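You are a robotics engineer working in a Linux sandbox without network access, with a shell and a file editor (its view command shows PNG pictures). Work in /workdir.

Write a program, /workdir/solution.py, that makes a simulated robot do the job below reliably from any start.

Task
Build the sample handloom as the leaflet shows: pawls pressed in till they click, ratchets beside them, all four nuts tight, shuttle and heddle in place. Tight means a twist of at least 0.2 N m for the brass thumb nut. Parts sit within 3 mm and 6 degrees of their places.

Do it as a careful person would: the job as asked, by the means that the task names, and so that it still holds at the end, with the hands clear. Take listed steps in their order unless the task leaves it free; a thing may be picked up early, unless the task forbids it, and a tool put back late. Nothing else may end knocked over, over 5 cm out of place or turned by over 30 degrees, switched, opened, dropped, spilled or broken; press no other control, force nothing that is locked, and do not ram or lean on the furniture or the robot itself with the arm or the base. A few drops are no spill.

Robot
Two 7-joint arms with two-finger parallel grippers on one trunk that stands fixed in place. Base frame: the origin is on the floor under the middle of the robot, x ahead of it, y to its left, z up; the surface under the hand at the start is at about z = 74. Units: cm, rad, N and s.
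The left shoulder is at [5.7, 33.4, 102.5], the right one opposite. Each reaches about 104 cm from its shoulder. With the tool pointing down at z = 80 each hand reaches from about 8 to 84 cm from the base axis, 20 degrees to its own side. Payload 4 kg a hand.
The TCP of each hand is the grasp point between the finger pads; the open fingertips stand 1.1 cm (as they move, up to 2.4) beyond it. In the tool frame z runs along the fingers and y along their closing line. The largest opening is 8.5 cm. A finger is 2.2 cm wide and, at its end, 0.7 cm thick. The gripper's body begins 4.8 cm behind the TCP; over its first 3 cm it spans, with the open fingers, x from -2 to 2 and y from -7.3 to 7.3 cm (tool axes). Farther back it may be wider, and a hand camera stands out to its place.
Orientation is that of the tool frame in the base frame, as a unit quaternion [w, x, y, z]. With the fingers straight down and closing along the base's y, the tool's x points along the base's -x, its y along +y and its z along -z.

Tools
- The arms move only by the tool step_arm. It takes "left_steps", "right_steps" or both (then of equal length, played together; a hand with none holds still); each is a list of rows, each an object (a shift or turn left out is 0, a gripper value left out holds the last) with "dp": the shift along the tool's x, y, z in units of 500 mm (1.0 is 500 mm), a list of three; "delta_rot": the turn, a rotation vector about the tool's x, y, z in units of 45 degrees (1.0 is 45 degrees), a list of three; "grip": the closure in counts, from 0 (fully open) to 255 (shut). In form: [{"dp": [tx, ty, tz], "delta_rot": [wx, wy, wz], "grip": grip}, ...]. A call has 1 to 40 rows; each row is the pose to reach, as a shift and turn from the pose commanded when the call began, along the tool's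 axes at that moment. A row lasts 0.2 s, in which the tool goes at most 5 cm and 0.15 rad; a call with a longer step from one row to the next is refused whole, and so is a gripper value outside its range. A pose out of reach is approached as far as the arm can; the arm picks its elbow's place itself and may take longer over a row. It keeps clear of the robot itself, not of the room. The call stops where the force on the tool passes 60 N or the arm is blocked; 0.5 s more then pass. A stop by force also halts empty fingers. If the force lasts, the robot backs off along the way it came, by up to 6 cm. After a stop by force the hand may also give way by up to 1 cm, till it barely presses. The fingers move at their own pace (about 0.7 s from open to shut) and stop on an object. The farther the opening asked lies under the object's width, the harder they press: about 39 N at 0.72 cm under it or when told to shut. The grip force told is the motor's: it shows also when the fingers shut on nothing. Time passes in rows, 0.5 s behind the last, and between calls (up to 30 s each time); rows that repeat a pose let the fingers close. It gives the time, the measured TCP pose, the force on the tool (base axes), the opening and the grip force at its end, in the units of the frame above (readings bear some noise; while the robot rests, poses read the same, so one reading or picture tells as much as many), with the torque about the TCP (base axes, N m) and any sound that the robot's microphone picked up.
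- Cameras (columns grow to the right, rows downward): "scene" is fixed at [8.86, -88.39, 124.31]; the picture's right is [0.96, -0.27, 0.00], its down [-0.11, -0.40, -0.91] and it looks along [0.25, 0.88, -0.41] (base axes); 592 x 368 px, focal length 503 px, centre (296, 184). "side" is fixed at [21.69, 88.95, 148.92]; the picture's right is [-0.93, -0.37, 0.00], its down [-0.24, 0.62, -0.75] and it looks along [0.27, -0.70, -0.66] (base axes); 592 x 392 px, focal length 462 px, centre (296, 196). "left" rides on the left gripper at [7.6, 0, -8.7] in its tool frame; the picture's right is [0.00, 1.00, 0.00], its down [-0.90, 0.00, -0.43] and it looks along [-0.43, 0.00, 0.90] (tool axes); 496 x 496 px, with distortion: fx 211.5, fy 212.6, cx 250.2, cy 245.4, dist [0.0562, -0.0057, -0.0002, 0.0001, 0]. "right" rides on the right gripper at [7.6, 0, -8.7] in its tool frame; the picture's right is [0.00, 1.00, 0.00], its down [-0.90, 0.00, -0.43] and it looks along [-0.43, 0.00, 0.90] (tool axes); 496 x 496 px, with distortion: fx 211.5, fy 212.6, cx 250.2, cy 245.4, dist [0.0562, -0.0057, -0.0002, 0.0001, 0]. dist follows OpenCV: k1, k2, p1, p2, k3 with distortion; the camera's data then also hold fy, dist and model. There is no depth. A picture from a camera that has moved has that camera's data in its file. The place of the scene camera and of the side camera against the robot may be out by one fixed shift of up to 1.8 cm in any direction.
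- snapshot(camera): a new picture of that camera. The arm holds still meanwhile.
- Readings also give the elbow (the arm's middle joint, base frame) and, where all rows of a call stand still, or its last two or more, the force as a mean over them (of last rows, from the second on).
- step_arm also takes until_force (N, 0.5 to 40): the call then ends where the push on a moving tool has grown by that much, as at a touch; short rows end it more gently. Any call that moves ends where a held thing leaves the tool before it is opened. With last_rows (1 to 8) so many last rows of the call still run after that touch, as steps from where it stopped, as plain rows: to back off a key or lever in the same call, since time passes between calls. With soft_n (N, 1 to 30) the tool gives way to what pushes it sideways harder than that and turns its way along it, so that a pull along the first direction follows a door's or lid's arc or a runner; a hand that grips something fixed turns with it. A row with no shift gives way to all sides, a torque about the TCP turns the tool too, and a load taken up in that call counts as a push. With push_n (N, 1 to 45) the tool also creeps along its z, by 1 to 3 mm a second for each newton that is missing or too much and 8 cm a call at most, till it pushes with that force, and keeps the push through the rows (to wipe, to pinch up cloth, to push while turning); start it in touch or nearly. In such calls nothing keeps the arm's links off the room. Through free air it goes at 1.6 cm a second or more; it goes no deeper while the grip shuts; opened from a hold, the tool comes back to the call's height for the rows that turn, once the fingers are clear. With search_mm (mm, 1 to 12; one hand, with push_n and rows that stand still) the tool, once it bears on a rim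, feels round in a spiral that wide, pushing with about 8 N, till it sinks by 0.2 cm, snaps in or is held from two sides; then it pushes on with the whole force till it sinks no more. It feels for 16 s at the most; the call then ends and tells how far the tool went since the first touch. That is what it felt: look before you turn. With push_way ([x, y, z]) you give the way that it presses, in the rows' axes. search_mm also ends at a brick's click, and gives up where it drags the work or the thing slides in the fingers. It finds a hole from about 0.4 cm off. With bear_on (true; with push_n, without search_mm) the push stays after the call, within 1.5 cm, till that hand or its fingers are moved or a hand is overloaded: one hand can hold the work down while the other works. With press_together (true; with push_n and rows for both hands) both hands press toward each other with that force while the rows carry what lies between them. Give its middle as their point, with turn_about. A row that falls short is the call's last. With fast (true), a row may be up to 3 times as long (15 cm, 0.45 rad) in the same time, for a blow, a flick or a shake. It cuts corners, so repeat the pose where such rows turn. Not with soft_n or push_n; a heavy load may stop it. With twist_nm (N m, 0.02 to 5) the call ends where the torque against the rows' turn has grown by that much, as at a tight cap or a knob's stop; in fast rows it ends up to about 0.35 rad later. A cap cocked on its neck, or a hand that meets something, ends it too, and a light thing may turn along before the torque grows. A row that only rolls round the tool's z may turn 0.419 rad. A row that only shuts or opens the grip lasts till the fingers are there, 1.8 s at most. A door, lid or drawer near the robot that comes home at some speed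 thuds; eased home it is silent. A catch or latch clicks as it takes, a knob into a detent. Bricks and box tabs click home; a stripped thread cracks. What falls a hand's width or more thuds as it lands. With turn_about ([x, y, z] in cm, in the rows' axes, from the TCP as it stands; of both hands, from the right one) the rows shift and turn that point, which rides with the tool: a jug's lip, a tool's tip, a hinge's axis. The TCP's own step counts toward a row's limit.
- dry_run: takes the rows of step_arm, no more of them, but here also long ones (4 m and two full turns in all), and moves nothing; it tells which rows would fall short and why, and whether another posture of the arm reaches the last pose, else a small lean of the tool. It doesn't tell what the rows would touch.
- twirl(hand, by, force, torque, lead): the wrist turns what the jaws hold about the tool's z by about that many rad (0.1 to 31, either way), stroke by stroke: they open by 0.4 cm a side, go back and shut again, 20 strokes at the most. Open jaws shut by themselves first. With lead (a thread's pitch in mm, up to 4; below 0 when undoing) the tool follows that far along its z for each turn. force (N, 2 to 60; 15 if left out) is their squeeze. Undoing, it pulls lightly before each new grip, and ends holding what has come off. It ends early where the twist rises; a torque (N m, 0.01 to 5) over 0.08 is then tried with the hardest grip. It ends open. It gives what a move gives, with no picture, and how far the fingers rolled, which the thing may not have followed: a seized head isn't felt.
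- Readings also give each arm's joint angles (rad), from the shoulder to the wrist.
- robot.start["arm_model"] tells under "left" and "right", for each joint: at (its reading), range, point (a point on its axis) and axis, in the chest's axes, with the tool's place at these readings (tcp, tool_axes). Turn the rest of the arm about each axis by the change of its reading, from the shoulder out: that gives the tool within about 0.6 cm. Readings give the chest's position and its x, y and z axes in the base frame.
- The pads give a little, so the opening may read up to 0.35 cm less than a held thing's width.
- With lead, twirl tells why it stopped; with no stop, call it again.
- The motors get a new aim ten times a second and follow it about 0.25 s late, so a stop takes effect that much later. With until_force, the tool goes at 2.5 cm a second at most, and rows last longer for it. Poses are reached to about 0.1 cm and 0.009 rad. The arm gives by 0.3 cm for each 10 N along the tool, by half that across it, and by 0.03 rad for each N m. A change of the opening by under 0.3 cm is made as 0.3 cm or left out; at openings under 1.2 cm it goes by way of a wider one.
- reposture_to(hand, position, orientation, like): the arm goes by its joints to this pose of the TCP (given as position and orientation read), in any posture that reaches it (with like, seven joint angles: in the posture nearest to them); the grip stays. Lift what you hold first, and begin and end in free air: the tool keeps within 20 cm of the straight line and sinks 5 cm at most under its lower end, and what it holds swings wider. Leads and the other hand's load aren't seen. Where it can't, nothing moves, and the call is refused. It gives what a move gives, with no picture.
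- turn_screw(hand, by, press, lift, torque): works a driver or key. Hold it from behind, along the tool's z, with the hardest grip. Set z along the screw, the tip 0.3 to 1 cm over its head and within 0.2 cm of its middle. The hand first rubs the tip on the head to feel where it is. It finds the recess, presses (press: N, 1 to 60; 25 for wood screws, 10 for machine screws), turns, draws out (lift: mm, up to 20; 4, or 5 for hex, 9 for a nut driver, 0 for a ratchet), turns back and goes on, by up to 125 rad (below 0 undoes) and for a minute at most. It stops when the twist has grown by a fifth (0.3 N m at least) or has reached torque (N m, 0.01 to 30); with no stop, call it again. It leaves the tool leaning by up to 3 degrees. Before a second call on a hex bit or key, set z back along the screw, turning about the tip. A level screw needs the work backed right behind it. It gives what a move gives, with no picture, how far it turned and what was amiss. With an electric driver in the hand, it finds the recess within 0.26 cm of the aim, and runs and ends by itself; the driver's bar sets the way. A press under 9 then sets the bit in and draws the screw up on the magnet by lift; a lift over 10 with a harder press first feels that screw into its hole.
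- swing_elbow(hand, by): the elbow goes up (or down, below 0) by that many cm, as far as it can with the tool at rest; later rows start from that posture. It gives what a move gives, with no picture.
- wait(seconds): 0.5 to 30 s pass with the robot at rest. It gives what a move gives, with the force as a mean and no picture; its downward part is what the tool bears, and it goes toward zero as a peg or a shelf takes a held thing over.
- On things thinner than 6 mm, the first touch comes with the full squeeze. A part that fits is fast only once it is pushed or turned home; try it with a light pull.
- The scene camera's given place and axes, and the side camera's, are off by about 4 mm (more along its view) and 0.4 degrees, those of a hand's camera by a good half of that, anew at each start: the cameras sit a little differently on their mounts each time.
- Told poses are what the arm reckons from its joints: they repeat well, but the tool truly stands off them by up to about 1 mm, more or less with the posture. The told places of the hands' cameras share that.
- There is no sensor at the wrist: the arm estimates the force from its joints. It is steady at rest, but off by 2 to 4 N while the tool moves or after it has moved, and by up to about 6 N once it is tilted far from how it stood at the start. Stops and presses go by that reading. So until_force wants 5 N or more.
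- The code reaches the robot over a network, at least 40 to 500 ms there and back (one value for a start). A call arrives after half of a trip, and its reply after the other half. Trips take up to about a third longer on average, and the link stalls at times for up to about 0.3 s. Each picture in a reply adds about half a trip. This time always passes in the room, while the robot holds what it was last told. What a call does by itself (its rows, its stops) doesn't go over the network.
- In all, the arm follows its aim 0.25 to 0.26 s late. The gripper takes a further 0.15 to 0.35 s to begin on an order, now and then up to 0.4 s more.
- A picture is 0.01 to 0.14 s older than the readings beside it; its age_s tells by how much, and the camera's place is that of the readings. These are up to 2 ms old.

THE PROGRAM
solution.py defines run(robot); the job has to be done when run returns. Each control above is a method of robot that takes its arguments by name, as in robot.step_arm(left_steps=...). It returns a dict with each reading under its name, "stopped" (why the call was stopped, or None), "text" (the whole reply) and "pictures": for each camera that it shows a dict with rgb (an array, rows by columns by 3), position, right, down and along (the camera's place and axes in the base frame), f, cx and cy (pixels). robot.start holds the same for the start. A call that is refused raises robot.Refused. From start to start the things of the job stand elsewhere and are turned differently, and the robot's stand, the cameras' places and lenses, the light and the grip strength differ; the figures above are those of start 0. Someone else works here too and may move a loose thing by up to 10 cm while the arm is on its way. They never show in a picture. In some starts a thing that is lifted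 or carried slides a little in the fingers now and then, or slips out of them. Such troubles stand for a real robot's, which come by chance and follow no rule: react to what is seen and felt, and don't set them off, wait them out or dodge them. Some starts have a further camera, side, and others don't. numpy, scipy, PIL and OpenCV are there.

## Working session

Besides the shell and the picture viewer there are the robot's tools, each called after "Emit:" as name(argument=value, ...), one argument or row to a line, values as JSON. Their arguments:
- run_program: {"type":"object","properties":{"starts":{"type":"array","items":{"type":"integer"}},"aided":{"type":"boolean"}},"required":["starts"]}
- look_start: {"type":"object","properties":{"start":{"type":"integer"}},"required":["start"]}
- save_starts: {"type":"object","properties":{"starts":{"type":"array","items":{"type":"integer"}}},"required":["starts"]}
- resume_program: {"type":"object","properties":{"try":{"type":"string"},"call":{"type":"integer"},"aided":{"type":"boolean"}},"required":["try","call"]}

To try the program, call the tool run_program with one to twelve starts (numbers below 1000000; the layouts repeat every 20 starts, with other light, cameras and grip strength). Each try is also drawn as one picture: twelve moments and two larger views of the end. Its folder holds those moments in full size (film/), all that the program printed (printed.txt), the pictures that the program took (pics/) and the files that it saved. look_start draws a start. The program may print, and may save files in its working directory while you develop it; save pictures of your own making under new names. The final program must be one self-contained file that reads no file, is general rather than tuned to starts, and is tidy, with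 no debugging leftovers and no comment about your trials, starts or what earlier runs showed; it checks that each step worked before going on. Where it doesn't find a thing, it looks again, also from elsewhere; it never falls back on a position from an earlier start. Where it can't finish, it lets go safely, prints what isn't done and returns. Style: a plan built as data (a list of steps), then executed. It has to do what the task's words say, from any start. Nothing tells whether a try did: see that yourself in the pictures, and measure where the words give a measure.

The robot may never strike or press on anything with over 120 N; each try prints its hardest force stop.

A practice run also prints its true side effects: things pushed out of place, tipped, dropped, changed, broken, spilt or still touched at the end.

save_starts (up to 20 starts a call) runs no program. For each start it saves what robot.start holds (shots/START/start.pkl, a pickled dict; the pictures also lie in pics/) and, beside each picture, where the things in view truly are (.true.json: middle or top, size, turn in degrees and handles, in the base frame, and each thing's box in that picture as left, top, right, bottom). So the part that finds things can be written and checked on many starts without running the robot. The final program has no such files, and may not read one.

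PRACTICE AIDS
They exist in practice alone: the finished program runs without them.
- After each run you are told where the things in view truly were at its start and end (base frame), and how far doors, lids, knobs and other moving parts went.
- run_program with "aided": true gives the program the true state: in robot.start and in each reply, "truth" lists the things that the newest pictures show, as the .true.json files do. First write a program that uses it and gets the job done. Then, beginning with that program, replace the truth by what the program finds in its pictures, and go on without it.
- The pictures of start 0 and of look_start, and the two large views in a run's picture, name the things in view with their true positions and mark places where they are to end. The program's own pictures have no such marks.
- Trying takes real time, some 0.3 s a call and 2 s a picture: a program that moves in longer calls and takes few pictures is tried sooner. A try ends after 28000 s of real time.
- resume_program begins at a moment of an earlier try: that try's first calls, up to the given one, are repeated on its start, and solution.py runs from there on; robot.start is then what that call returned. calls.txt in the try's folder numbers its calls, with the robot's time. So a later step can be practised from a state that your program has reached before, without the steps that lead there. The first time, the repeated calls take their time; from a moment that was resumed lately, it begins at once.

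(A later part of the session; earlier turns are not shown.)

```bash
cd /workdir; cat src/j_build.py src/k_leaflet.py
```

```text
# ---------------------------------------------------------------- building

THREAD_PITCH, NUT_TORQUE = 1.0, 0.3

# The heddle's way into its slots, leaning on its front lower edge: that edge's place across and along them and its
# height over their rims, then the lean and the pitch. One end goes in first, and the edge then finds the front walls.
EDGE_FIRST = np.array([(-0.2, -0.3, 0.7, 25, 1.2), (-0.2, -0.3, -0.03, 25, 1.2), (-0.2, 0.22, -0.03, 25, 1.2),
                       (-0.2, 0.22, -0.3, 25, 0), (-0.2, 0, -0.3, 25, 0), (-0.72, 0, -0.33, 25, 0),
                       (-0.88, 0, -0.42, 0, 0), (-0.6, 0, -1.1, 0, 0)])


@dataclass(eq=False)
class Step:
    """One part to put in, with its seat in the base's frame.

    It slides down till it stands off its seat by so much. It counts as down within the slack, as in place within the play.
    It may be wriggled round its swivel point, or led in edge first. The push is given in the grip.
    Secure takes the part home and tells whether it got there.
    """
    name: str
    kind: Kind
    seat: np.ndarray
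    slack: float = 0.45
    play: float = 0.2
    stands_off: float = 0.0
    swivel: tuple = None
    edge_first: bool = False
    push: float = 0.0
    secure: object = None


def squared(pose, hold):
    """A part's pose in the tool's frame once the pads have centred and squared it."""
    axis = pose[:3, :3] @ hold.axis
    out = spin(np.cross(axis, Y * np.sign(axis[1]))) @ pose
    pinched = apply(inv(pose), (0, 0, finger_tip(hold.width) - 0.7))
    pinched += hold.axis * (hold.axis @ (hold.point - pinched))
    out[:3, 3] = apply(pose, pinched) * (1, 0, 1) - out[:3, :3] @ pinched
    return out


class Builder(Finder):
    """Puts the parts together, step by step."""

    def __init__(self, robot, plan):
        super().__init__(robot)
        self.to_do, self.troubles = list(plan), dict.fromkeys(plan, 0)

    # -- taking and setting down

    def close_on(self, part, move, views):
        """Looks once more from just over the part and closes the fingers on it. Returns how it is held."""
        hand, kind, hold = move.hand, part.kind, move.grasp.hold
        self.travel(hand, move.start @ move.approach @ shift(0, 0, -STANDOFF), move.opening)
        view, others = hand.look(), self.solids(part)
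        level = levelled(kind, move.start)[1] < 1
        fit = fit_pose(views + [view], kind.shape, move.start, others,
                       leeway((0.02, 0.02, 5) if level else 3, 0.3), (4, 3, 2, 2))
        last = fit_pose([view], kind.shape, fit.pose, others, leeway(0.3, 0.08), (4, 3, 2))
        DBG('  take', hand.name, ypr(fit.pose), 'by', ypr(inv(move.start) @ fit.pose), fit.support, last.support, last.count)  #dbg
        if last.support < 0.42 and last.count > 12:
            raise Trouble(f"the {kind.name} is no longer where it was")
        tool = fit.pose @ move.approach
        hand.move(tool @ shift(0, 0, 0.5 - STANDOFF))
        hand.move(tool, 0.4, until_force=9)
        if gap(hand.pose, tool)[0] > 0.35:
            DBG('  blocked', ypr(inv(tool) @ hand.pose), hand.force)  #dbg
            raise Trouble(f"the fingers do not get round the {kind.name}")
        hand.grip(0)
        DBG('  held', hand.opening, ypr(inv(tool) @ hand.pose), hand.force)  #dbg
        if abs(hand.opening - hold.width) > 0.35:
            hand.grip(max(move.opening, hand.opening + LET_GO))
            raise Trouble(f"the {kind.name} is not squarely between the fingers")
        return Held(kind, squared(inv(hand.pose) @ fit.pose, hold), width=hold.width, origin=fit.pose)

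    def trace_hold(self):
        hand, held = self.hand, self.held
        DBG('  ref')  #dbg
        held.trace = traced(hand.look(), held.kind.shape, hand.pose @ held.pose, self.solids())

    def take(self, part, move, views):
        """Closes on a loose part and lifts it straight up."""
        self.held = self.close_on(part, move, views)
        self.loose.remove(part)
        self.trace_hold()
        self.hand.lift(max(3, part.kind.entry + 1.5) if self.on_loom(part.pose) else 3)
        self.still_held()

    def back_away(self, hand):
        hand.draw_back(2 * STANDOFF)
        self.rest(hand)

    def hand_over(self, offer, seat):
        """Holds the part out and lets the other hand take it. Returns that hand's move to the seat."""
        giver, given, taker, views = self.hand, self.held, offer.taker, []
        self.travel(giver, self.tool_for(offer.end))
        self.check_hold(giver.look())
        with self.standing_by(taker) as part:
            try:
                move = Planner(self, part, giver, hands=[taker], holder=giver.solids()).to_seat(seat)
                if move.hand is None or not self.measure(taker, part, move.start @ move.approach, views):
                    raise Trouble(f"the {taker.name} hand cannot take the {part.kind.name} over")
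                move.start = min(part.pose @ part.kind.twins, key=lambda T: gap(T, move.start)[1])
                taken = self.close_on(part, move, views)
            except Trouble:
                self.back_away(taker)
                raise
        self.held, self.working = replace(taken, origin=None), [taker]
        with self.standing_by(giver):
            giver.grip(given.width + 2 * LET_GO)
            self.back_away(giver)
        self.trace_hold()
        return move

    def check_hold(self, view):
        """Measures how the part has slid down or swung between the pads. Returns whether it still sits well."""
        hand, held = self.hand, self.held
        T, closing, pivot = hand.pose @ held.pose, hand.pose[:3, 1], hand.pose @ shift(0, 0, 1.5)
        best = rate_pose([view], held.trace, T)
        still = best  #dbg
        if best.count < 20:
            return True
        if best.support < 0.72:
            down = unit(closing[2] * closing - Z)
            fit = best_of(rate_pose([view], held.trace, shift(drop * down) @ T) for drop in np.arange(-0.6, 1.4, 0.05))
            best = fit if fit.support > max(0.55, best.support + 0.1) else best
        if best.support < 0.5:
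            hold = leeway((0.05, 4, 0.05), (0.5, 0.01, 0.06), frame(view.eye, closing, T[:3, 3] - view.eye))
            jolts = [shift(step, 0, 0) @ turn(Y, angle) for step in (0, -0.5, 0.5) for angle in (0, -6, 6, -15, 15)]
            fit = best_of(fit_pose([view], held.trace, pivot @ jolt @ inv(pivot) @ T, hold=hold, reaches=(10, 7, 5, 3, 2, 2))
                          for jolt in jolts)
            best = fit if fit.support > best.support + 0.17 else best
        DBG('  in hand', *((ypr(inv(pivot) @ f.pose @ inv(T) @ pivot)[[0, 2, 4]], f.support) for f in ([still] if best is still else [still, best])), still.count)  #dbg
        held.pose = inv(hand.pose) @ best.pose
        distance, angle = gap(T, best.pose)
        return best.support > 0.36 and distance < (0.9 if held.kind.small else 2.5) and angle < 12

    def tool_for(self, pose, rise=0.0):
        return shift(0, 0, rise) @ pose @ inv(self.held.pose)

    def height_over(self, pose):
        return (self.hand.pose @ self.held.pose)[2, 3] - pose[2, 3]

    def lower(self, goal, entry, slack, search_mm=3):
        """Lets the held part down onto its goal, feeling for the way in where it bears on a rim."""
        hand = self.hand
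        if self.height_over(goal) > entry:
            hand.move(self.tool_for(goal, entry + 0.6), 1.5)
            hand.move(self.tool_for(goal, entry + 0.4))
        hand.move(self.tool_for(goal, -0.4), 0.15, until_force=6)
        DBG('  lowered', (hand.pose @ self.held.pose - goal)[:3, 3], hand.force)  #dbg
        if search_mm and self.height_over(goal) > slack:
            hand.press(7, 3)
            DBG('  pushed', (hand.pose @ self.held.pose - goal)[:3, 3])  #dbg
        before = np.inf
        while search_mm and slack < self.height_over(goal) < before - 0.3:
            self.still_held()
            before = self.height_over(goal)
            hand.press(8, 3, search_mm=search_mm)
            DBG('  searched', (hand.pose @ self.held.pose - goal)[:3, 3], brief(hand.reply)[17:200])  #dbg
        self.still_held()
        return -0.6 < self.height_over(goal) <= slack

    def lead_in(self, seat):
        """Levels the heddle on the rims of its slots and leads it into them. Returns whether it got past the rims."""
        hand, held, goal = self.hand, self.held, self.base @ seat
        entry, beside = held.kind.entry, self.base @ shift(0.9, 0, 0) @ seat
        hand.play([self.tool_for(T, entry + rise) for T, rise in ((goal, 2.5), (beside, 2.5), (beside, 1.2))])
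        hand.move(self.tool_for(beside, entry - 1), 0.15, until_force=7)
        self.still_held()
        short = entry - self.height_over(goal)
        DBG('  touched', short, hand.force)  #dbg
        if abs(short) > 0.85:
            return False
        held.pose = inv(hand.pose) @ shift(0, 0, short) @ hand.pose @ held.pose
        edge = shift(held.kind.shape.skin.min(0) * (1, 0, 1))
        rims = shift(0, 0, entry) @ self.base @ shift(seat[:3, 3] + edge[2, 3] * Z)
        way = np.concatenate([np.linspace(a, b, 8)[1:] for a, b in zip(EDGE_FIRST, EDGE_FIRST[1:])])
        tools = [self.tool_for(rims @ shift(x, y, z) @ turn(X, -pitch) @ turn(Y, -lean) @ inv(edge) @ at_height(seat, 0))
                 for x, y, z, lean, pitch in way]
        hand.lift(1)
        hand.move(tools[0], 1.0)
        stopped = hand.play(tools, until_force=18)
        DBG('  led in', stopped, ypr(inv(goal) @ hand.pose @ held.pose), hand.force)  #dbg
        self.still_held()
        return not stopped

    def wriggle(self, point):
        """Swings the held part a little to and fro round one of its points while it is pushed down."""
        hand = self.hand
        hub = shift(apply(hand.pose @ self.held.pose, point))
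        swings = [hub @ turn(Z, 4 * np.sin(k * np.pi / 8)) @ inv(hub) @ hand.pose for k in range(1, 17)]
        hand.play(swings, push_n=8, push_way=list(-hand.pose[2, :3]))
        self.still_held()

    def let_go(self):
        """Opens the fingers and draws back. Returns the part, which is then a loose one."""
        hand, part = self.hand, Part(self.held.kind, self.hand.pose @ self.held.pose, handled=True)
        hand.grip(self.held.width + LET_GO)
        self.held = None
        self.loose.append(part)
        hand.draw_back(STANDOFF)
        return part

    def set_down(self, end, anyhow=False):
        kind = self.held.kind
        self.travel(self.hand, self.tool_for(end, 3))
        self.check_hold(self.hand.look())
        if not self.lower(end, 0.8 if kind.small else 1.8, 0.6, 0 if kind.small else 3) and not anyhow:
            self.hand.lift(2)
            raise Trouble("something is in the way on the felt")
        part = self.let_go()
        part.pose = kind.tidied(levelled(kind, part.pose)[0])

    def put_aside(self, seat):
        """Sets the held part down on free felt, or else where it came from. A long one goes back to its rack."""
        hand, held, end = self.hand, self.held, self.held.origin
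        if held.kind.small or end is None or self.on_loom(end):
            planner = Planner(self, Part(held.kind, hand.pose @ held.pose))
            rests = [(rest @ twin, 4 * (rank > 0)) for rank, rest in enumerate(held.kind.rests)
                     for twin in (SAME if held.kind.small else held.kind.twins[:4])]
            ends, costs = planner.resting_places(seat[:3, 3], rests)
            tools = ends.reshape(-1, 4, 4) @ inv(held.pose)
            costs = costs + leaning(tools, 30, 62) + turning(tools, hand.pose)
            index = planner.easiest(hand, tools, costs, (held.width + LET_GO,), 3, 40)[1]
            end = end if index is None else ends[index]
        if end is None:
            raise Unfinished(f"there is no room to set the {held.kind.name} down")
        self.trying = hand, self.tool_for(end)
        self.set_down(end, anyhow=True)

    def shove(self, part):
        """Slides a part that no hand can take to a more open place, with the shut fingers."""
        hand, tool, step = Planner(self, part).to_open_ground()
        if hand is None:
            return
        DBG('  shove', hand.name, ypr(tool), step)  #dbg
        self.call_on(hand)
        self.trying = hand, tool
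        self.travel(hand, tool @ shift(0, 0, -STANDOFF), 0)
        hand.move(tool, 0.4, until_force=9)
        if gap(hand.pose, tool)[0] < 0.35:
            hand.move(shift(step + 0.7 * unit(step)) @ tool, 0.4, until_force=15)
            hand.move(shift(-0.7 * unit(step)) @ hand.pose)
            part.pose = shift((hand.pose - tool)[:3, 3] * (1, 1, 0)) @ part.pose
            DBG('  shoved', (hand.pose - tool)[:3, 3])  #dbg
        hand.draw_back(STANDOFF)
        hand.grip(3)

    # -- putting in

    def aim(self, seat, rise):
        """Brings the held part over its seat and measures both by the camera."""
        for _ in range(3):
            self.travel(self.hand, self.tool_for(self.base @ seat, rise))
            view, before = self.hand.look(), self.base
            if not self.check_hold(view):
                raise Trouble(f"the {self.held.kind.name} has slid too far in the fingers")
            if not self.follow_loom([view], self.load()):
                self.find_loom()
            elif gap(before, self.base)[0] < 1:
                return
        raise Trouble("the loom does not stay in sight")

    def put_in(self, step, seat):
        """Puts the held part into its seat, aiming first from over the top of the loom."""
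        hand, kind = self.hand, step.kind
        over_all = STUD_TOP + 2 - apply(seat, kind.shape.skin)[:, 2].min()
        if over_all > kind.entry + 3 and hand.arm.posture(self.tool_for(self.base @ seat, over_all + 1)) is not None:
            self.aim(seat, over_all)
        for attempt in range(4):
            self.aim(seat, kind.entry + 1.5)
            goal = shift(0, 0, step.stands_off) @ self.base @ seat
            if step.edge_first:
                down = self.lead_in(seat) and self.lower(goal, kind.entry, step.slack, 0)
            else:
                down = self.lower(goal, kind.entry - step.stands_off, step.slack, 3 + attempt // 2)
            if down and step.swivel and self.height_over(goal) > 0.13:
                self.wriggle(step.swivel)
                DBG('  wriggled', (hand.pose @ self.held.pose - goal)[:3, 3])  #dbg
                down = self.height_over(goal) < 0.25
            if down:
                if step.push and not hand.clicked and tilt_of(-hand.pose[:3, 2]) < 5:
                    hand.press(step.push)
                return
            hand.lift(kind.entry + 1.5 - self.height_over(self.base @ seat))
            self.still_held()
        raise Trouble(f"the {step.name} does not go in")

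    def stand_over(self, step, height, opening):
        """Takes the handier hand upright over the part just built. Returns the pose with its tips at this height."""
        def tool(y):
            return frame(apply(self.base @ step.seat, (height + finger_tip(opening)) * Z), y, -Z)

        planner, tools = Planner(self, self.built[-1]), np.array([tool(T[:3, 1]) for T in turns(Z, 30)])
        (_, index, _), hand = min(((planner.easiest(hand, tools, turning(tools, hand.pose) + (hand is not self.hand),
                                                    (opening,), STANDOFF, 25), hand) for hand in self.hands),
                                  key=lambda option: option[0][0])
        if index is None:
            raise Trouble(f"no hand gets at the {step.name} from above")
        self.call_on(hand)
        self.travel(hand, shift(0, 0, STANDOFF) @ tools[index], opening)
        if not self.follow_loom([hand.look()]):
            raise Trouble("the loom is not where it was")
        return tool(hand.pose[:3, 1])

    def press_home(self, step):
        """Presses on a pawl's top with the shut fingers till it clicks, unless it has already."""
        for force in (35, 45):
            if not any(hand.clicked for hand in self.hands):
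                tool = self.stand_over(step, 3, 0)
                self.hand.move(shift(0, 0, 1.2) @ tool, 1.5)
                self.hand.move(shift(0, 0, -0.3) @ tool, 0.15, until_force=7)
                self.hand.press(force, 8)
                self.hand.draw_back(STANDOFF)
                self.hand.grip(3)
                DBG('  pressed', force, self.hand.clicked)  #dbg
        return any(hand.clicked for hand in self.hands)

    def tighten(self, step):
        """Runs a nut down its thread till it is tight on its block."""
        opening = NUTS.holds[0].width + 1
        tool = self.stand_over(step, 0.1, opening)
        hand, rolled = self.hand, 0
        hand.move(shift(0, 0, STANDOFF - 1) @ tool)
        for _ in range(6):
            hand.move(tool, 0.4, until_force=12)
            reply = hand.call("twirl", hand=hand.name, by=25, lead=THREAD_PITCH, torque=NUT_TORQUE)
            rolled += reply.get("fingers rolled", 0)
            DBG('  twirled', (hand.pose - tool)[:3, 3], hand.force, brief(reply))  #dbg
            if hand.opening < opening - 0.5:
                hand.grip(opening)
            tight = "rose to the torque" in reply["text"]
            if tight and rolled > 30:
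                break
            tool = frame(tool[:3, 3] * Z + hand.pose[:3, 3] * (1, 1, 0), hand.pose[:3, 1], -Z)
            tool = at_height(tool, BASE_Z + step.seat[2, 3] + finger_tip(opening) + 0.1 - min(rolled, 25) / 90)
        hand.draw_back(STANDOFF)
        return tight and self.lies_in(self.built[-1], step.seat, 0.28)

    # -- the steps

    def choose(self, part, step):
        """The move to the seat, or a first one towards it where that is much the easier. Tells which it is."""
        planner, seat = Planner(self, part), self.base @ step.seat
        if not planner.can_take():
            return Move(NEVER), False
        if part.kind is not step.kind:
            return planner.out_of_the_way(), False
        direct, detour = planner.to_seat(seat), 12 if part.handled else 2.5
        if direct.hand is None or part.kind.small and direct.cost > detour + 1.5:
            fallen = not part.kind.small and levelled(part.kind, part.pose)[1] + tilt_of(part.pose[:3, 2]) > 30
            aside = planner.to_other_hand(seat) if fallen else planner.to_felt(seat)
            if aside.hand is None and not part.kind.small:
                aside = planner.to_felt(seat) if fallen else planner.to_other_hand(seat)
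            if aside.hand is not None and (direct.hand is None or aside.cost + detour < direct.cost):
                aside.cost += detour
                return aside, False
        return direct, True

    def attempt(self, step, part):
        """Takes one part on by one move. Returns whether it is then in its seat."""
        for hand in self.hands:
            hand.clicked = False
        seat = min(step.seat @ step.kind.twins, key=lambda T: gap(self.base @ T, part.pose)[1])
        if part.kind is step.kind and gap(self.base @ seat, part.pose)[0] < 0.4 and self.confirm(step, part, seat):
            return True
        move, views = self.choose(part, step)[0], None
        hand = move.hand or self.nearest_hand(part.pose[:3, 3])
        for _ in range(3):
            views = self.examine(hand, part, None if move.hand is None else move.start @ move.approach)
            if views is None:
                return False
            move, direct = self.choose(part, step)
            if move.hand in (hand, None):
                break
            hand = move.hand
        if move.hand is None:
            self.shove(part)
        if move.hand is not self.hand:
            raise Trouble(f"no hand can take the {part.kind.name} as it lies")
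        DBG('move', step.name, hand.name, direct, move.cost, ypr(move.start @ move.approach), ypr(move.end @ move.grasp.tool), move.grasp.hold.point, move.opening)  #dbg
        self.trying = hand, move.start @ move.approach
        self.take(part, move, views)
        self.trying = hand, move.end @ move.grasp.tool
        if move.taker:
            move, hand = self.hand_over(move, self.base @ step.seat), move.taker
            self.trying = hand, move.end @ move.grasp.tool
        elif not direct:
            self.set_down(move.end)
            return False
        seat = inv(self.base) @ move.end
        hand.clicked = False
        self.put_in(step, seat)
        if not self.confirm(step, self.let_go(), seat):
            raise Trouble(f"the {step.name} is not in its place")
        return True

    def confirm(self, step, part, seat):
        """Counts a loose part as built if it has clicked into its seat or shows in it."""
        seated = step.push and self.hand.clicked
        seated = seated or self.lies_in(part, shift(0, 0, step.stands_off) @ seat, step.play)
        if seated:
            self.loose.remove(part)
            self.built.append(Part(step.kind, seat, step=step))
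        return seated

    def audit(self):
        """Finds the loom afresh, and takes up the step again of each part that has been knocked out of its seat."""
        views = self.find_loom()
        tied = [view.moved(inv(self.base)) for view in views]
        for part in self.built[::-1]:
            over = union(later.solids() for later in self.built[self.built.index(part) + 1:])
            if part.step.secure or over.room(apply(shift(0, 0, 1) @ part.pose, part.kind.shape.skin)) < -0.3:
                continue
            if not (self.shown_in(part, part.pose, 0.3, tied) or self.lies_in(part, part.pose, 0.3)):
                print(f"{part.step.name}: it has come out of its place")
                self.built.remove(part)
                self.loose.append(Part(part.kind, self.base @ part.pose, handled=True))
                self.to_do.insert(0, part.step)
                self.troubles[part.step] += 2

    def next_part(self, step):
        """The part that lies in the seat's way, else the easiest one for the step or one that hems that in."""
        seat = self.base @ step.seat
        if not any(part.kind is step.kind for part in self.loose):
            self.seek([step.kind], self.nearest_hand(seat[:3, 3]), seat[:3, 3])
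        for part in self.loose:
            if part.solids().room(apply(seat, step.kind.shape.skin)) < 0.1:
                return part
        parts = [part for part in self.loose if part.kind is step.kind]
        costs = [self.choose(part, step)[0].cost + 2 * part.troubles - 3 * part.handled for part in parts]
        if min(costs) > 15:
            for part, other in itertools.product(parts, self.loose):
                if (other.kind.small and other.kind is not step.kind and gap(part.pose, other.pose)[0] < 14
                        and not Planner(self, part).can_take() and Planner(self, part, other).can_take()
                        and self.choose(other, step)[0].hand is not None):
                    return other
        return parts[np.argmin(costs)]

    def install(self, step):
        """Does one step, going on from where things stand after each trouble, unless an earlier one is then undone."""
        placed, part, trouble = False, None, None
        for _ in range(16):
            if self.troubles[step] > 8:
                break
            try:
                if trouble:
                    self.recover(step, part, trouble, afresh=self.troubles[step] in (3, 6) and not placed)
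                trouble = self.trying = None
                if not placed and step is not self.to_do[0]:
                    return
                if not placed:
                    part = self.next_part(step)
                    placed = self.attempt(step, part)
                if placed and step.secure and not step.secure(self, step):
                    raise Trouble(f"the {step.name} has not gone home")
                if placed:
                    print(f"{step.name}: done")
                    self.to_do.remove(step)
                    return
            except Trouble as error:
                print(f"{step.name}: {error}")
                trouble = error
                self.troubles[step] += 3 if isinstance(error, Lost) else 1
        raise Unfinished(f"the {step.name} could not be put in")

    def recover(self, step, part, trouble, afresh):
        """Empties the hand, takes it clear and looks at what may have changed."""
        hand = self.hand
        if self.trying and not isinstance(trouble, Slipped):
            self.failed.append(self.trying)
        self.trying = None
        if part in self.loose:
            part.troubles += 1
        if isinstance(trouble, Slipped):
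            lost, self.held = self.held, None
            where = apply(hand.pose, lost.pose[:3, 3])
            hand.move(shift(0, 0, 3) @ hand.pose, opening=5)
            self.find_loom()
            self.seek([lost.kind], hand, where, lost.origin)
        elif self.held:
            self.put_aside(self.base @ step.seat)
        else:
            hand.draw_back(2)
        self.audit()
        if afresh and not isinstance(trouble, Slipped):
            self.survey_again()

    def draw_base_near(self):
        """Slides the base a little where a stud is out of an upright hand's easy reach."""
        studs = apply(self.base, [(s * STUD_X, t * STUD_Y, 0) for s in SIDES for t in SIDES])
        part, things = Part(BASES, self.base), self.solids(with_loom=False).floors(False)

        def cost(step):
            reach = max(min(norm((stud + step - hand.arm.shoulder)[:2]) for hand in self.hands) for stud in studs)
            blocked = things.room(apply(shift(step) @ self.base, BASE.skin)) < 0.45
            return max(reach, 69) + 0.15 * norm(step) + NEVER * blocked

        steps = [np.array((x, y, 0)) for x in np.arange(-3.3, 0.1, 0.3) for y in np.arange(-3, 3.1, 0.5) if np.hypot(x, y) < 4]
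        step = min(steps, key=cost)
        if cost(np.zeros(3)) < 70.3 or cost(step) > cost(np.zeros(3)):
            return
        base, self.base = self.base, None
        move = Planner(self, part).best_move(np.array([shift(step) @ base]), most=40)
        self.base = base
        DBG('shift base', step, cost(step), move.cost)  #dbg
        if move.hand is None:
            raise Unfinished("the base is too far off")
        hand, tool = move.hand, move.start @ move.approach
        self.call_on(hand)
        self.travel(hand, tool @ shift(0, 0, -STANDOFF), move.opening)
        if self.follow_loom([hand.look()]):
            hand.move(self.base @ move.grasp.tool, 0.6, until_force=9)
            hand.grip(0)
            if abs(hand.opening - move.grasp.hold.width) < 0.35:
                before = hand.pose
                hand.move(shift(step) @ hand.pose, 0.4, until_force=20)
                self.base = shift((hand.pose - before)[:3, 3] * (1, 1, 0)) @ self.base
            hand.grip(move.grasp.hold.width + LET_GO)
            hand.draw_back(STANDOFF)
        self.find_loom()

    def stand_clear(self):
        """Lets go of what is held, as low as it can, and takes both hands away."""
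        if self.held:
            self.hand.move(at_height(self.hand.pose, TABLE_Z + 2), 0.3, until_force=7)
            self.let_go()
        for hand in self.working:
            self.rest(hand)


# ---------------------------------------------------------------- the leaflet

ENDS, FLANKS = {"back": 1, "front": -1}, {"left": 1, "right": -1}


def facing(s):
    return turn(Z, 0 if s > 0 else 180)


PLAN = [
    *(Step(f"{end} pawl", PAWLS, shift(s * SOCKET_X, SOCKET_Y, 1.9), play=0.35, stands_off=0.1, push=30,
           secure=Builder.press_home) for end, s in ENDS.items()),
    *(Step(f"{flank} cheek", CHEEKS, shift(0, t * STUD_Y, 2.5)) for flank, t in FLANKS.items()),
    Step("warp beam", WARP_BEAMS, shift(AXLE_X, 0, 4.72), slack=0.25, play=0.29),
    Step("cloth beam", CLOTH_BEAMS, shift(-AXLE_X, 0, 4.72), slack=0.25, play=0.29),
    *(Step(f"{end} {flank} bearing block", BEARINGS, shift(s * (STUD_X + BEARING_HOLE), t * STUD_Y, 5.7) @ facing(s),
           slack=0.7, swivel=(-BEARING_HOLE, 0, 0)) for flank, t in FLANKS.items() for end, s in ENDS.items()),
    *(Step(f"{end} {flank} nut", NUTS, shift(s * STUD_X, t * STUD_Y, 7.2), play=0.35, stands_off=0.62, secure=Builder.tighten)
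      for flank, t in FLANKS.items() for end, s in ENDS.items()),
    *(Step(f"{flank} heddle block", POSTS, shift(0, t * STUD_Y, 6.44) @ facing(t)) for flank, t in FLANKS.items()),
    Step("shuttle", SHUTTLES, shift(SHUTTLE_X, 0, 4.75), slack=0.25),
    Step("heddle", HEDDLES, shift(0, 0, 10.2), edge_first=True),
]


def run(robot):
    builder = Builder(robot, PLAN)
    try:
        builder.survey()
        builder.draw_base_near()
        while builder.to_do:
            builder.install(builder.to_do[0])
            DBG('time', builder.hand.reply['time_s'], 'cpu', time.process_time(), 'MB', resource.getrusage(0).ru_maxrss // 1024)  #dbg
            if not builder.to_do:
                builder.audit()
    except (Trouble, Unfinished) as reason:
        print(f"Stopped: {reason}. Not done: {', '.join(step.name for step in builder.to_do) or 'the last check'}.")
    try:
        builder.stand_clear()
    except Trouble as reason:
        print(f"The hands are not clear: {reason}.")
```

```bash
cd /workdir; cat src/g_bench.py src/h_plan.py
```

```text
# ---------------------------------------------------------------- the bench and moving over it

OVER_LOOSE_PARTS = TABLE_Z + 13


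@dataclass(eq=False)
class Part:
    kind: Kind
    pose: np.ndarray
    handled: bool = False
    troubles: int = 0
    step: object = None

    def solids(self):
        return self.kind.shape.solids.moved(self.pose)


@dataclass(eq=False)
class Held(Part):
    """A part in the fingers: its pose in the tool's frame, the pose it was taken from and the edges it showed there."""
    width: float = 0.0
    origin: np.ndarray = None
    trace: Shape = None


class Bench:
    """What is known to stand on the table, and the two hands that work over it, one at a time."""

    def __init__(self, robot):
        self.hands = [Hand(robot, "left"), Hand(robot, "right")]
        self.tray = self.base = self.held = self.waiting = None
        self.loose, self.built = [], []
        self.working = list(self.hands)
        self.trying, self.failed = None, []

    @property
    def hand(self):
        return self.working[0]

    def nearest_hand(self, point):
        """The hand to send to a point: the one that holds something, or else the nearer."""
        return self.hand if self.held else min(self.hands, key=lambda hand: norm(hand.arm.shoulder - point))

    def fixtures(self):
        if self.tray is None:
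            return box((15, 150), 120, (TABLE_Z - 10, TABLE_Z + 12))
        return (TABLE + BOARD + HOLDERS + LEAFLET + RAGS).moved(self.tray)

    def loom(self):
        """The base with all that is built on it, as one shape."""
        return Shape.joined([(BASE, np.eye(4))] + [(part.kind.shape, part.pose) for part in self.built])

    def solids(self, *left_out, with_loom=True):
        out = self.fixtures() + union(part.solids() for part in self.loose if part not in left_out)
        if self.waiting and self.waiting not in left_out:
            out += self.waiting.solids()
        if with_loom and self.base is not None:
            out += (BASE.solids + union(part.solids() for part in self.built if part not in left_out)).moved(self.base)
        return out

    def on_loom(self, T):
        x, y, z = apply(inv(self.base), T[:3, 3])
        return abs(x) < 13 and abs(y) < 15 and z > 1

    def load(self):
        """The solids of what the working hand holds."""
        return self.held.solids().moved(self.hand.pose) if self.held else Solids()

    def skin(self, opening):
        """Points on a hand and what it holds, and the extra room that each wants."""
        points, extra = hand_skin(round(min(opening, WIDE), 1))
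        load = apply(self.held.pose, self.held.kind.shape.skin) if self.held else np.zeros((0, 3))
        return np.r_[points, load], np.r_[extra, np.zeros(len(load))]

    def still_held(self):
        if self.held and self.hand.opening < self.held.width - 0.5:
            raise Slipped(f"a {self.held.kind.name} slipped out of the {self.hand.name} hand")

    def failures_at(self, hand, T):
        """How often this hand has had trouble in about this pose."""
        return sum(who is hand and gap(T, before)[0] < 2 and gap(T, before)[1] < 20 for who, before in self.failed)

    def call_on(self, hand):
        """Sends the other hand to its resting place."""
        for other in self.hands:
            if other is not hand and other in self.working:
                self.rest(other)
        self.working = [hand]

    @contextlib.contextmanager
    def standing_by(self, other):
        """The working hand waits with its part, which counts as a loose one, while the other hand moves round it."""
        hand, held = self.hand, self.held
        part = Part(held.kind, hand.pose @ held.pose)
        self.loose.append(part)
        self.waiting, self.held, self.working = hand, None, [other]
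        try:
            yield part
        finally:
            self.loose.remove(part)
            self.waiting, self.held, self.working = None, held, [hand]

    def rest(self, hand):
        self.travel(hand, shift(14, 69 * hand.side, 103) @ turn(Z, 90 * hand.side) @ DOWN)

    def route(self, hand, goal, opening):
        """The lowest clear way to the goal that the joints can follow, in three legs: up, across and down."""
        joints = hand.arm.posture(goal, 0.05)
        if joints is None:
            raise Trouble(f"the {hand.name} hand cannot reach that far")
        solids, (points, extra) = self.solids(), self.skin(max(opening, hand.opening))
        lowest = min(goal[2, 3], hand.pose[2, 3])
        if not self.held and norm((goal - hand.pose)[:2, 3]) > 6:
            lowest = max(lowest, OVER_LOOSE_PARTS)

        def room(T):
            return solids.room(apply(T, points), extra)

        for wanted, draw_in in itertools.product((1.5, 0.5), (0, 4, 9)):
            tries = 0
            for z in np.arange(lowest, 114, 2.0):
                start, end = (self.over(hand, T, z, draw_in) for T in (hand.pose, goal))
                across = hand.crossing(start, end, joints)
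                if any(room(T) < wanted for T in across[::-1] + [start]):
                    continue
                legs = between(hand.pose, start, 2), across, between(end, goal, 2.5)
                path = sum(legs, [])
                if draw_in and any(room(T) < max(0, min(wanted, room(goal), room(hand.pose)) - 0.1) for T in path):
                    continue
                if hand.arm.track(path, hand.joints)[1] > min(0.03, hand.arm.margin(hand.joints) - 0.01):
                    return legs, joints
                tries += 1
                if tries == 3:
                    break
        return None, joints

    @staticmethod
    def over(hand, T, z, draw_in):
        """A pose raised to at least z, and drawn in towards the middle of the arm's reach."""
        out = apply(T, WRIST_POINT)[:2] - hand.arm.shoulder[:2]
        return shift(*(unit(out) * draw_in * np.sign(45 - norm(out))), 0) @ at_height(T, max(z, T[2, 3]))

    def travel(self, hand, goal, opening=None):
        """Takes the tool to the goal, clear of all that is known."""
        for _ in range(3):
            legs, joints = self.route(hand, goal, opening or hand.opening)
            for leg in legs or ():
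                if leg is not legs[1] and len(leg) == 1 and gap(hand.pose, leg[0])[0] < 0.15:
                    continue
                stopped = hand.play(leg, opening if leg is legs[1] else None)
                self.still_held()
                if "force" in (stopped or "") or norm(hand.force) > 20:
                    self.failed.append((hand, goal))
                    raise Trouble(f"the {hand.name} arm met something on its way")
                if stopped:
                    break
            if legs and not stopped and gap(hand.pose, goal)[1] < 2:
                return
            self.unwind(hand, goal, joints)
        self.failed.append((hand, goal))
        raise Trouble(f"the {hand.name} arm finds no way")

    def unwind(self, hand, goal, joints):
        """Goes by the joints, high over the bench, where no straight way suits the wrist."""
        DBG('  unwind', hand.name, ypr(hand.pose), ypr(goal))  #dbg
        start, end = (self.over(hand, T, 102, 10) for T in (hand.pose, goal))
        for T in (self.over(hand, hand.pose, 92, 1), start):
            hand.move(T)
            self.still_held()
        like = hand.arm.solve(end, joints)
        hand.reposture(end, like if hand.arm.margin(like) > 0.1 else joints)
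        self.still_held()

    def lookout(self, hand, target, distance, apart_from=(), near=None, sight=None, slant=15, broadside=np.zeros(3)):
        """A tool pose whose camera has a clear sight of the target, from another side than the given views.

        Broadside is the line of a long thing, which is best seen from across it.
        """
        solids = self.solids()
        near = hand.pose if near is None else near
        now = hand.arm.posture(near, 0)
        points, extra = self.skin(hand.opening)
        aim = CAMERA[:3, :3] @ unit(np.array([0, -0.12, 1]))
        options = []
        for yaw, pitch, roll, farther in itertools.product(range(0, 360, 30), (-35, -18, 0, 18), (-24, 0, 24), (0, 5, 11)):
            T = turn(Z, yaw) @ turn(Y, -pitch) @ turn(X, roll) @ DOWN
            ray = T[:3, :3] @ aim
            T[:3, 3] = target - (distance + farther) * ray - T[:3, :3] @ CAMERA[:3, 3]
            spread = min([np.degrees(norm(ray - unit(target - view.eye))) for view in apart_from] + [34])
            cost = gap(near, T)[1] / 60 + abs(tilt_of(-ray) - slant) / 15 + farther / 6 + (34 - spread) / 6
            options.append((cost + 4 * (abs(ray @ broadside) + abs(T[:3, 0] @ broadside)), T))
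        best = None
        around = target + np.array([(1, 1, 0.7), (1, -1, 0.7), (-1, 1, 0.7), (-1, -1, 0.7)])
        for cost, T in sorted(options, key=lambda option: option[0]):
            if best is not None and cost > best[0]:
                break
            joints = hand.arm.posture(T, 0.05)
            if hand.arm.margin(joints) < 0.25 or solids.room(apply(T, points), extra) < 1.5:
                continue
            cost += 4 * (sight or solids).hides(around, apply(T, CAMERA[:3, 3])).mean()
            cost += 3 * self.failures_at(hand, T) + (0 if now is None else abs(joints - now).max() / 3)
            if best is None or cost < best[0]:
                best = cost, T
        if best is None:
            raise Trouble(f"the {hand.name} hand cannot get a sight of that place")
        return best[1]

    def look_at(self, hand, target, distance, **options):
        self.call_on(hand)
        self.travel(hand, self.lookout(hand, np.asarray(target, float), distance, **options))
        view = hand.look()
        view.blockers += self.load()
        return view


# ---------------------------------------------------------------- choosing grasps

STANDOFF = 4.0
LET_GO = 0.8
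PUSH_GAP = 1.7
NEVER = 1e3


@dataclass(eq=False)
class Grasp:
    """The tool's pose in a held part's frame, and the poses from which closing the fingers leads to it."""
    hold: Hold
    tool: np.ndarray
    approaches: np.ndarray
    cost: float


def overlap(kind, tool, width):
    """How far up the pads a part reaches. The pads ride up on an edge that they hardly pass."""
    x, depth = np.mgrid[-1:1.1:0.25, 0.04:2:0.1].reshape(2, -1)
    faces = [apply(tool, np.c_[x, np.full_like(x, s * (width / 2 - 0.1)), finger_tip(width) - depth]) for s in SIDES]
    return min(depth[kind.shape.solids.distance(face) < 0].max(initial=0) for face in faces)


@functools.lru_cache(None)
def grasps_of(kind):
    """All grasps of a kind in which only the pads meet it."""
    out = []
    for hold in kind.holds:
        points, extra = hand_skin(round(hold.width + LET_GO, 1))
        pivot = shift(0, 0, finger_tip(hold.width) - 0.7)
        for side, around, (rank, bite) in itertools.product(SIDES, turns(hold.axis, 15), enumerate(hold.bites)):
            way = around[:3, :3] @ np.roll(hold.axis, 1)
            tool = frame(hold.point + way * (bite - finger_tip(hold.width)), side * hold.axis, way)
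            if kind.shape.solids.room(apply(tool, points), extra) > 0.15:
                askew = [tool @ pivot @ turn(X, 10 * s) @ inv(pivot) for s in SIDES if kind is not BASES]
                askew = [T for T in askew if kind.shape.solids.room(apply(T, points), extra) > 0.08]
                shallow = max(0, 0.64 - overlap(kind, tool, hold.width))
                out.append(Grasp(hold, tool, np.array([tool] + askew), hold.cost + 0.4 * rank + 15 * shallow))
    return out


@dataclass
class Move:
    """One hand's carrying of a part from its start to its end pose, where a taker may have it from the hand."""
    cost: float
    hand: Hand = None
    grasp: Grasp = None
    start: np.ndarray = None
    approach: np.ndarray = None
    opening: float = 0.0
    end: np.ndarray = None
    taker: Hand = None


def leaning(tools, easy, most):
    """The cost of each tool pose's lean from straight down."""
    lean = np.degrees(np.arccos(np.clip(-tools[:, 2, 2], -1, 1)))
    return np.where(lean < most, (lean / easy) ** 1.5, NEVER)


def turning(tools, T):
    """The turn from T to each tool pose, in half turns."""
    return np.arccos(np.clip((np.einsum("nij,ij->n", tools[:, :3, :3], T[:3, :3]) - 1) / 2, -1, 1)) / np.pi


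def crowding(solids, T, opening):
    """The cost of how near the open hand comes to other things, here and on its way in."""
    points, extra = hand_skin(round(opening, 1))
    room = solids.room(apply(T, points[::7]), extra[::7], 0.5)
    for back in (0, 2, STANDOFF):
        if room < 0.06:
            break
        room = min(room, solids.room(apply(T @ shift(0, 0, -back), points), extra, 0.5))
    return NEVER if room < 0.06 else 8 * max(0, 0.33 - room)


class Planner:
    """Finds the easiest move of one part among the things that stand round it, and past a hand that holds it out."""

    def __init__(self, bench, part, *ignored, hands=None, holder=Solids()):
        self.bench, self.part, self.solids = bench, part, bench.solids(part, *ignored)
        self.hands, self.holder, self.known = hands or bench.hands, holder, {}

    def strain(self, hand, T, rise):
        """The cost for an arm of holding the tool here, and of coming down to it."""
        joints = hand.arm.posture(T, 0.08)
        ways_in = [shift(0, 0, rise + 0.5) @ T] + [T @ shift(0, 0, -STANDOFF)] * int(tilt_of(-T[:3, 2]) > 3)
        if joints is None or any(hand.arm.posture(way, 0.08) is None for way in ways_in):
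            return NEVER
        stretch = 3 * max(0, 0.7 - joints[3]) + 2 * max(0, 0.4 - hand.arm.margin(joints))
        return stretch + 1.5 * self.bench.failures_at(hand, T)

    def stance(self, hand, T, openings, rise, solids):
        """The cost of a tool pose with the best of the openings, and that opening."""
        if not hand.arm.spans(T):
            return NEVER, None
        key = np.round(T + 1e-4, 2).tobytes(), openings, rise
            self.known[key] = min((crowding(solids, T, opening) + 0.3 * rank, opening) for rank, opening in enumerate(openings))
        cost, opening = self.known[key]
        if cost < NEVER and (hand, key) not in self.known:
            self.known[hand, key] = cost + self.strain(hand, T, rise)
        return self.known.get((hand, key), NEVER), opening

    def easiest(self, hand, tools, costs, openings, rise, limit, beside=Solids()):
        """Which of the tool poses is cheapest, given what each costs at the least."""
        best, solids = (limit, None, None), self.solids + beside
        for i in np.argsort(costs):
            if costs[i] >= best[0] - 0.05:
                break
            cost, opening = self.stance(hand, tools[i], openings, rise, solids)
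            if costs[i] + cost < best[0]:
                best = costs[i] + cost, i, opening
        return best

    def best_move(self, ends=None, end_costs=0, entry=0, easy=30, most=56, limit=25):
        """The cheapest move to one of the end poses, where the tool may lean easily and at most by so many degrees.

        Without end poses, the cheapest way just to take the part.
        """
        kind, best = self.part.kind, Move(limit)
        if ends is not None and not len(ends):
            return best
        starts, options = self.part.pose @ np.array(kind.twins), []
        for grasp in grasps_of(kind):
            picks = (starts[None] @ grasp.approaches[:, None]).reshape(-1, 4, 4)
            first = leaning(picks, 30, 62) + 1.5 * (np.arange(len(picks)) >= len(starts))
            second = np.zeros(1) if ends is None else leaning(ends @ grasp.tool, easy, most) + end_costs
            options.append((grasp.cost + first.min() + second.min(), grasp, picks, first, second))
        for least, grasp, picks, first, second in sorted(options, key=lambda option: option[0]):
            if least >= best.cost - 0.05:
                break
            width = grasp.hold.width
            for hand in self.hands:
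                spent = grasp.cost + 0.4 * (hand not in self.bench.working)
                cost, i, opening = self.easiest(hand, picks, first + 0.3 * turning(picks, hand.pose), (width + 1.4, width + 0.8),
                                                STANDOFF, best.cost - spent - second.min(), self.holder)
                if i is None:
                    continue
                way, twin = divmod(i, len(starts))
                move = Move(spent + cost, hand, grasp, starts[twin], grasp.approaches[way], opening)
                if ends is not None:
                    puts = ends @ grasp.tool
                    cost, j, _ = self.easiest(hand, puts, second + 0.8 * turning(puts, picks[i]),
                                              (width + LET_GO,), entry + 1.5, best.cost - move.cost)
                    if j is None:
                        continue
                    move.cost, move.end = move.cost + cost, ends[j]
                best = move
        return best

    def can_take(self):
        return self.best_move().hand is not None

    def to_seat(self, seat, limit=25):
        kind = self.part.kind
        if kind is NUTS and tilt_of(self.part.pose[:3, 2]) > 2:
            return Move(NEVER)
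        return self.best_move(seat @ np.array(kind.twins), 0, kind.entry, 15, 2 if kind is NUTS else 56, limit)

    def resting_places(self, bound_for, rests, keep_off=0):
        """Free poses on the felt that the hands at the part and at its goal can both reach, with their costs."""
        kind, tray, here = self.part.kind, self.bench.tray, self.part.pose[:3, 3]
        spots = apply(tray, [(x, y, -BASE_THICK) for x in np.arange(-18, 12, 1.5) for y in np.arange(-42, 40, 2.0)])
        things = self.solids.floors(False)
        free = things.distance(spots + 0.5 * Z)
        costs = np.maximum(0, 5 - free) / 5 + np.maximum(0, 12 - things.distance(spots + 7 * Z)) / 8
        costs += (norm(spots - here, axis=1) + norm(spots - bound_for, axis=1)) / 120
        costs += 2 * (norm(spots - self.bench.base[:3, 3], axis=1) < 12)
        for point, weight in ((here, 0.05), (bound_for, 0.3)):
            shoulder = min((hand.arm.shoulder for hand in self.bench.hands), key=lambda at: norm(at - point))
            costs += weight * np.maximum(0, np.abs(norm((spots - shoulder)[:, :2], axis=1) - 48) - 17)
        for _, before in self.bench.failed:
            costs += 1.5 * (norm((spots - before[:3, 3])[:, :2], axis=1) < 4)
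        ends, end_costs, taken = [], [], []
        for i in np.argsort(costs):
            if free[i] < 2 or norm(spots[i] - here) < keep_off or any(norm(spots[i] - other) < 6 for other in taken):
                continue
            count = len(ends)
            for around, (rest, cost) in itertools.product(turns(Z, 30), rests):
                T = tray @ around @ rest
                T[:3, 3] = spots[i] - Z * (kind.shape.skin @ T[2, :3]).min()
                skin = apply(T, kind.shape.skin)
                if things.room(skin) > 1 and BOARD.moved(tray).distance(skin * (1, 1, 0) + Z * (TABLE_Z + 0.4)).max() < -0.39:
                    ends.append(T)
                    end_costs.append(costs[i] + cost)
            if len(ends) > count:
                taken.append(spots[i])
            if len(taken) == 9:
                break
        return np.array(ends), np.array(end_costs) - min(end_costs, default=0)

    def to_felt(self, seat):
        """A move that sets the part down the right way up, or else so that a next move can do that."""
        kind, tilt = self.part.kind, tilt_of(self.part.pose[:3, 2])
        rests = [(np.eye(4), 0)]
        if kind is NUTS:
            rests += [(turn(Y, 15 * s), 1) for s in SIDES]
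        if tilt > 125:
            rests += [(rest, 2) for rest in kind.rests if abs(rest[2, 2]) < 0.5]
        elif tilt > 55 and not self.part.handled:
            rests += [(levelled(kind, shift(-self.part.pose[:3, 3]) @ self.part.pose)[0], 5)]

        def go_on(move):
            then = Planner(self.bench, Part(kind, kind.tidied(levelled(kind, move.end)[0])), self.part)
            onward = then.to_seat(seat, 14)
            if onward.hand is None and tilt_of(then.part.pose[:3, 2]) > 55:
                onward = then.best_move(*then.resting_places(seat[:3, 3], rests[:1]), 1)
                onward.cost += 5
            return onward

        return self.first_of_two(*self.resting_places(seat[:3, 3], rests), go_on)

    def to_other_hand(self, seat):
        """A move that holds a long part out, half righted, so that the other hand can take it to its seat."""
        kind, options, middle = self.part.kind, [], self.bench.tray[:3, 3] * (1, 0.5, 0)
        offers = [shift(middle + (x, 0, 92)) @ around @ turn(kind.shape.long_axis, 45 * s)
                  for x in (-3, -10) for around in turns(Z, 22) for s in SIDES]
        for giver, taker in itertools.permutations(self.hands):
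            def go_on(move):
                holder = (gripper(move.grasp.hold.width) + WRIST).moved(move.end @ move.grasp.tool)
                return Planner(self.bench, Part(kind, move.end), self.part, hands=[taker], holder=holder).to_seat(seat, 14)

            ends = np.array([T for T in offers if T[1, 2] * taker.side > 0.5])
            move = Planner(self.bench, self.part, hands=[giver]).first_of_two(ends, 2 * abs(ends[:, 0, 2]), go_on)
            options.append(replace(move, taker=taker))
        return min(options, key=lambda option: option.cost)

    def first_of_two(self, ends, costs, go_on):
        """The move to one of the end poses that is cheapest together with the move that has to follow it."""
        best = Move(NEVER)
        for tried in range(60):
            move = self.best_move(ends, costs, 1)
            if move.hand is None or move.cost >= best.cost or tried > 5 and best.hand is not None:
                break
            onward = go_on(move)
            if onward.hand is not None:
                move.cost += onward.cost
                best = min(best, move, key=lambda option: option.cost)
            costs = costs + [NEVER * np.allclose(end, move.end) for end in ends]
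        return best

    def fingers_behind(self, step):
        """The cost, hand and tool pose of shut fingers that stand behind the part and can push it by a step."""
        way, skin = unit(step), apply(self.part.pose, self.part.kind.shape.skin)
        rear = skin[skin @ way < (skin @ way).min() + 0.8]
        tip = (rear if self.part.kind.shape.long_axis.any() else skin).mean(0)
        tip += way * ((rear @ way).min() - tip @ way - PUSH_GAP) - Z * min(0.6, self.solids.floors().distance(tip)[0] - 0.3)
        tools = np.array([frame(tip, np.cross(Z, way), Z) @ turn(Y, pitch) @ turn(X, roll) @ around @ DOWN @ shift(0, 0, -finger_tip(0))
                          for pitch, roll, around in itertools.product((0, -20, 20), (0, -20, 20), turns(Z, 90))])
        tools[:, 2, 3] += 0.5 * np.sqrt(1 - np.minimum(tools[:, 2, 2] ** 2, 1))
        costs = leaning(tools, 30, 62) + [max(crowding(self.solids, shift(share * step) @ T, 0) for share in (0.5, 1.2)) for T in tools]
        options = []
        for hand in self.hands:
            reached = np.array([hand.arm.spans(shift(1.2 * step) @ T) for T in tools])
            cost, index, _ = self.easiest(hand, tools, costs + NEVER * ~reached, (0,), STANDOFF, 25, self.part.solids())
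            options += [] if index is None else [(cost, hand, tools[index])]
        return min(options, key=lambda option: option[0], default=(NEVER, None, None))

    def to_open_ground(self):
        """The hand, tool pose and step of a push that slides a hemmed-in part to where it is easier to take."""
        kind, pose, things = self.part.kind, self.part.pose, self.solids.floors(False)
        skin, axis = apply(pose, kind.shape.skin), unit(pose[:3, :3] @ kind.shape.long_axis * (1, 1, 0))
        ways, options = [T[:3, 0] for T in turns(Z, 30)] if kind.small else [axis, -axis], []
        for way, distance in itertools.product(ways, (3, 5, 7.5)):
            step = distance * way
            jammed = min(things.room(skin), 0) - min(things.room(skin + share * step, enough=0) for share in (0.3, 0.6, 1))
            beyond = BOARD.moved(self.bench.tray).distance(at_height(shift(step) @ pose, TABLE_Z)[:3, 3])[0]
            if jammed < 0.9 and beyond < 3:
                then = Planner(self.bench, Part(kind, shift(step) @ pose), self.part).best_move()
                options.append((then.cost + 15 * max(0, jammed - 0.15) + 0.2 * abs(distance - 5), step))
        best = NEVER, None, None, None
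        for least, step in sorted(options, key=lambda option: option[0]):
            if least < best[0]:
                cost, hand, tool = self.fingers_behind(step)
                best = min(best, (least + cost, hand, tool, step), key=lambda option: option[0])
        return best[1:]

    def out_of_the_way(self):
        return self.best_move(*self.resting_places(self.part.pose[:3, 3], [(np.eye(4), 0)], 9), 1)
```

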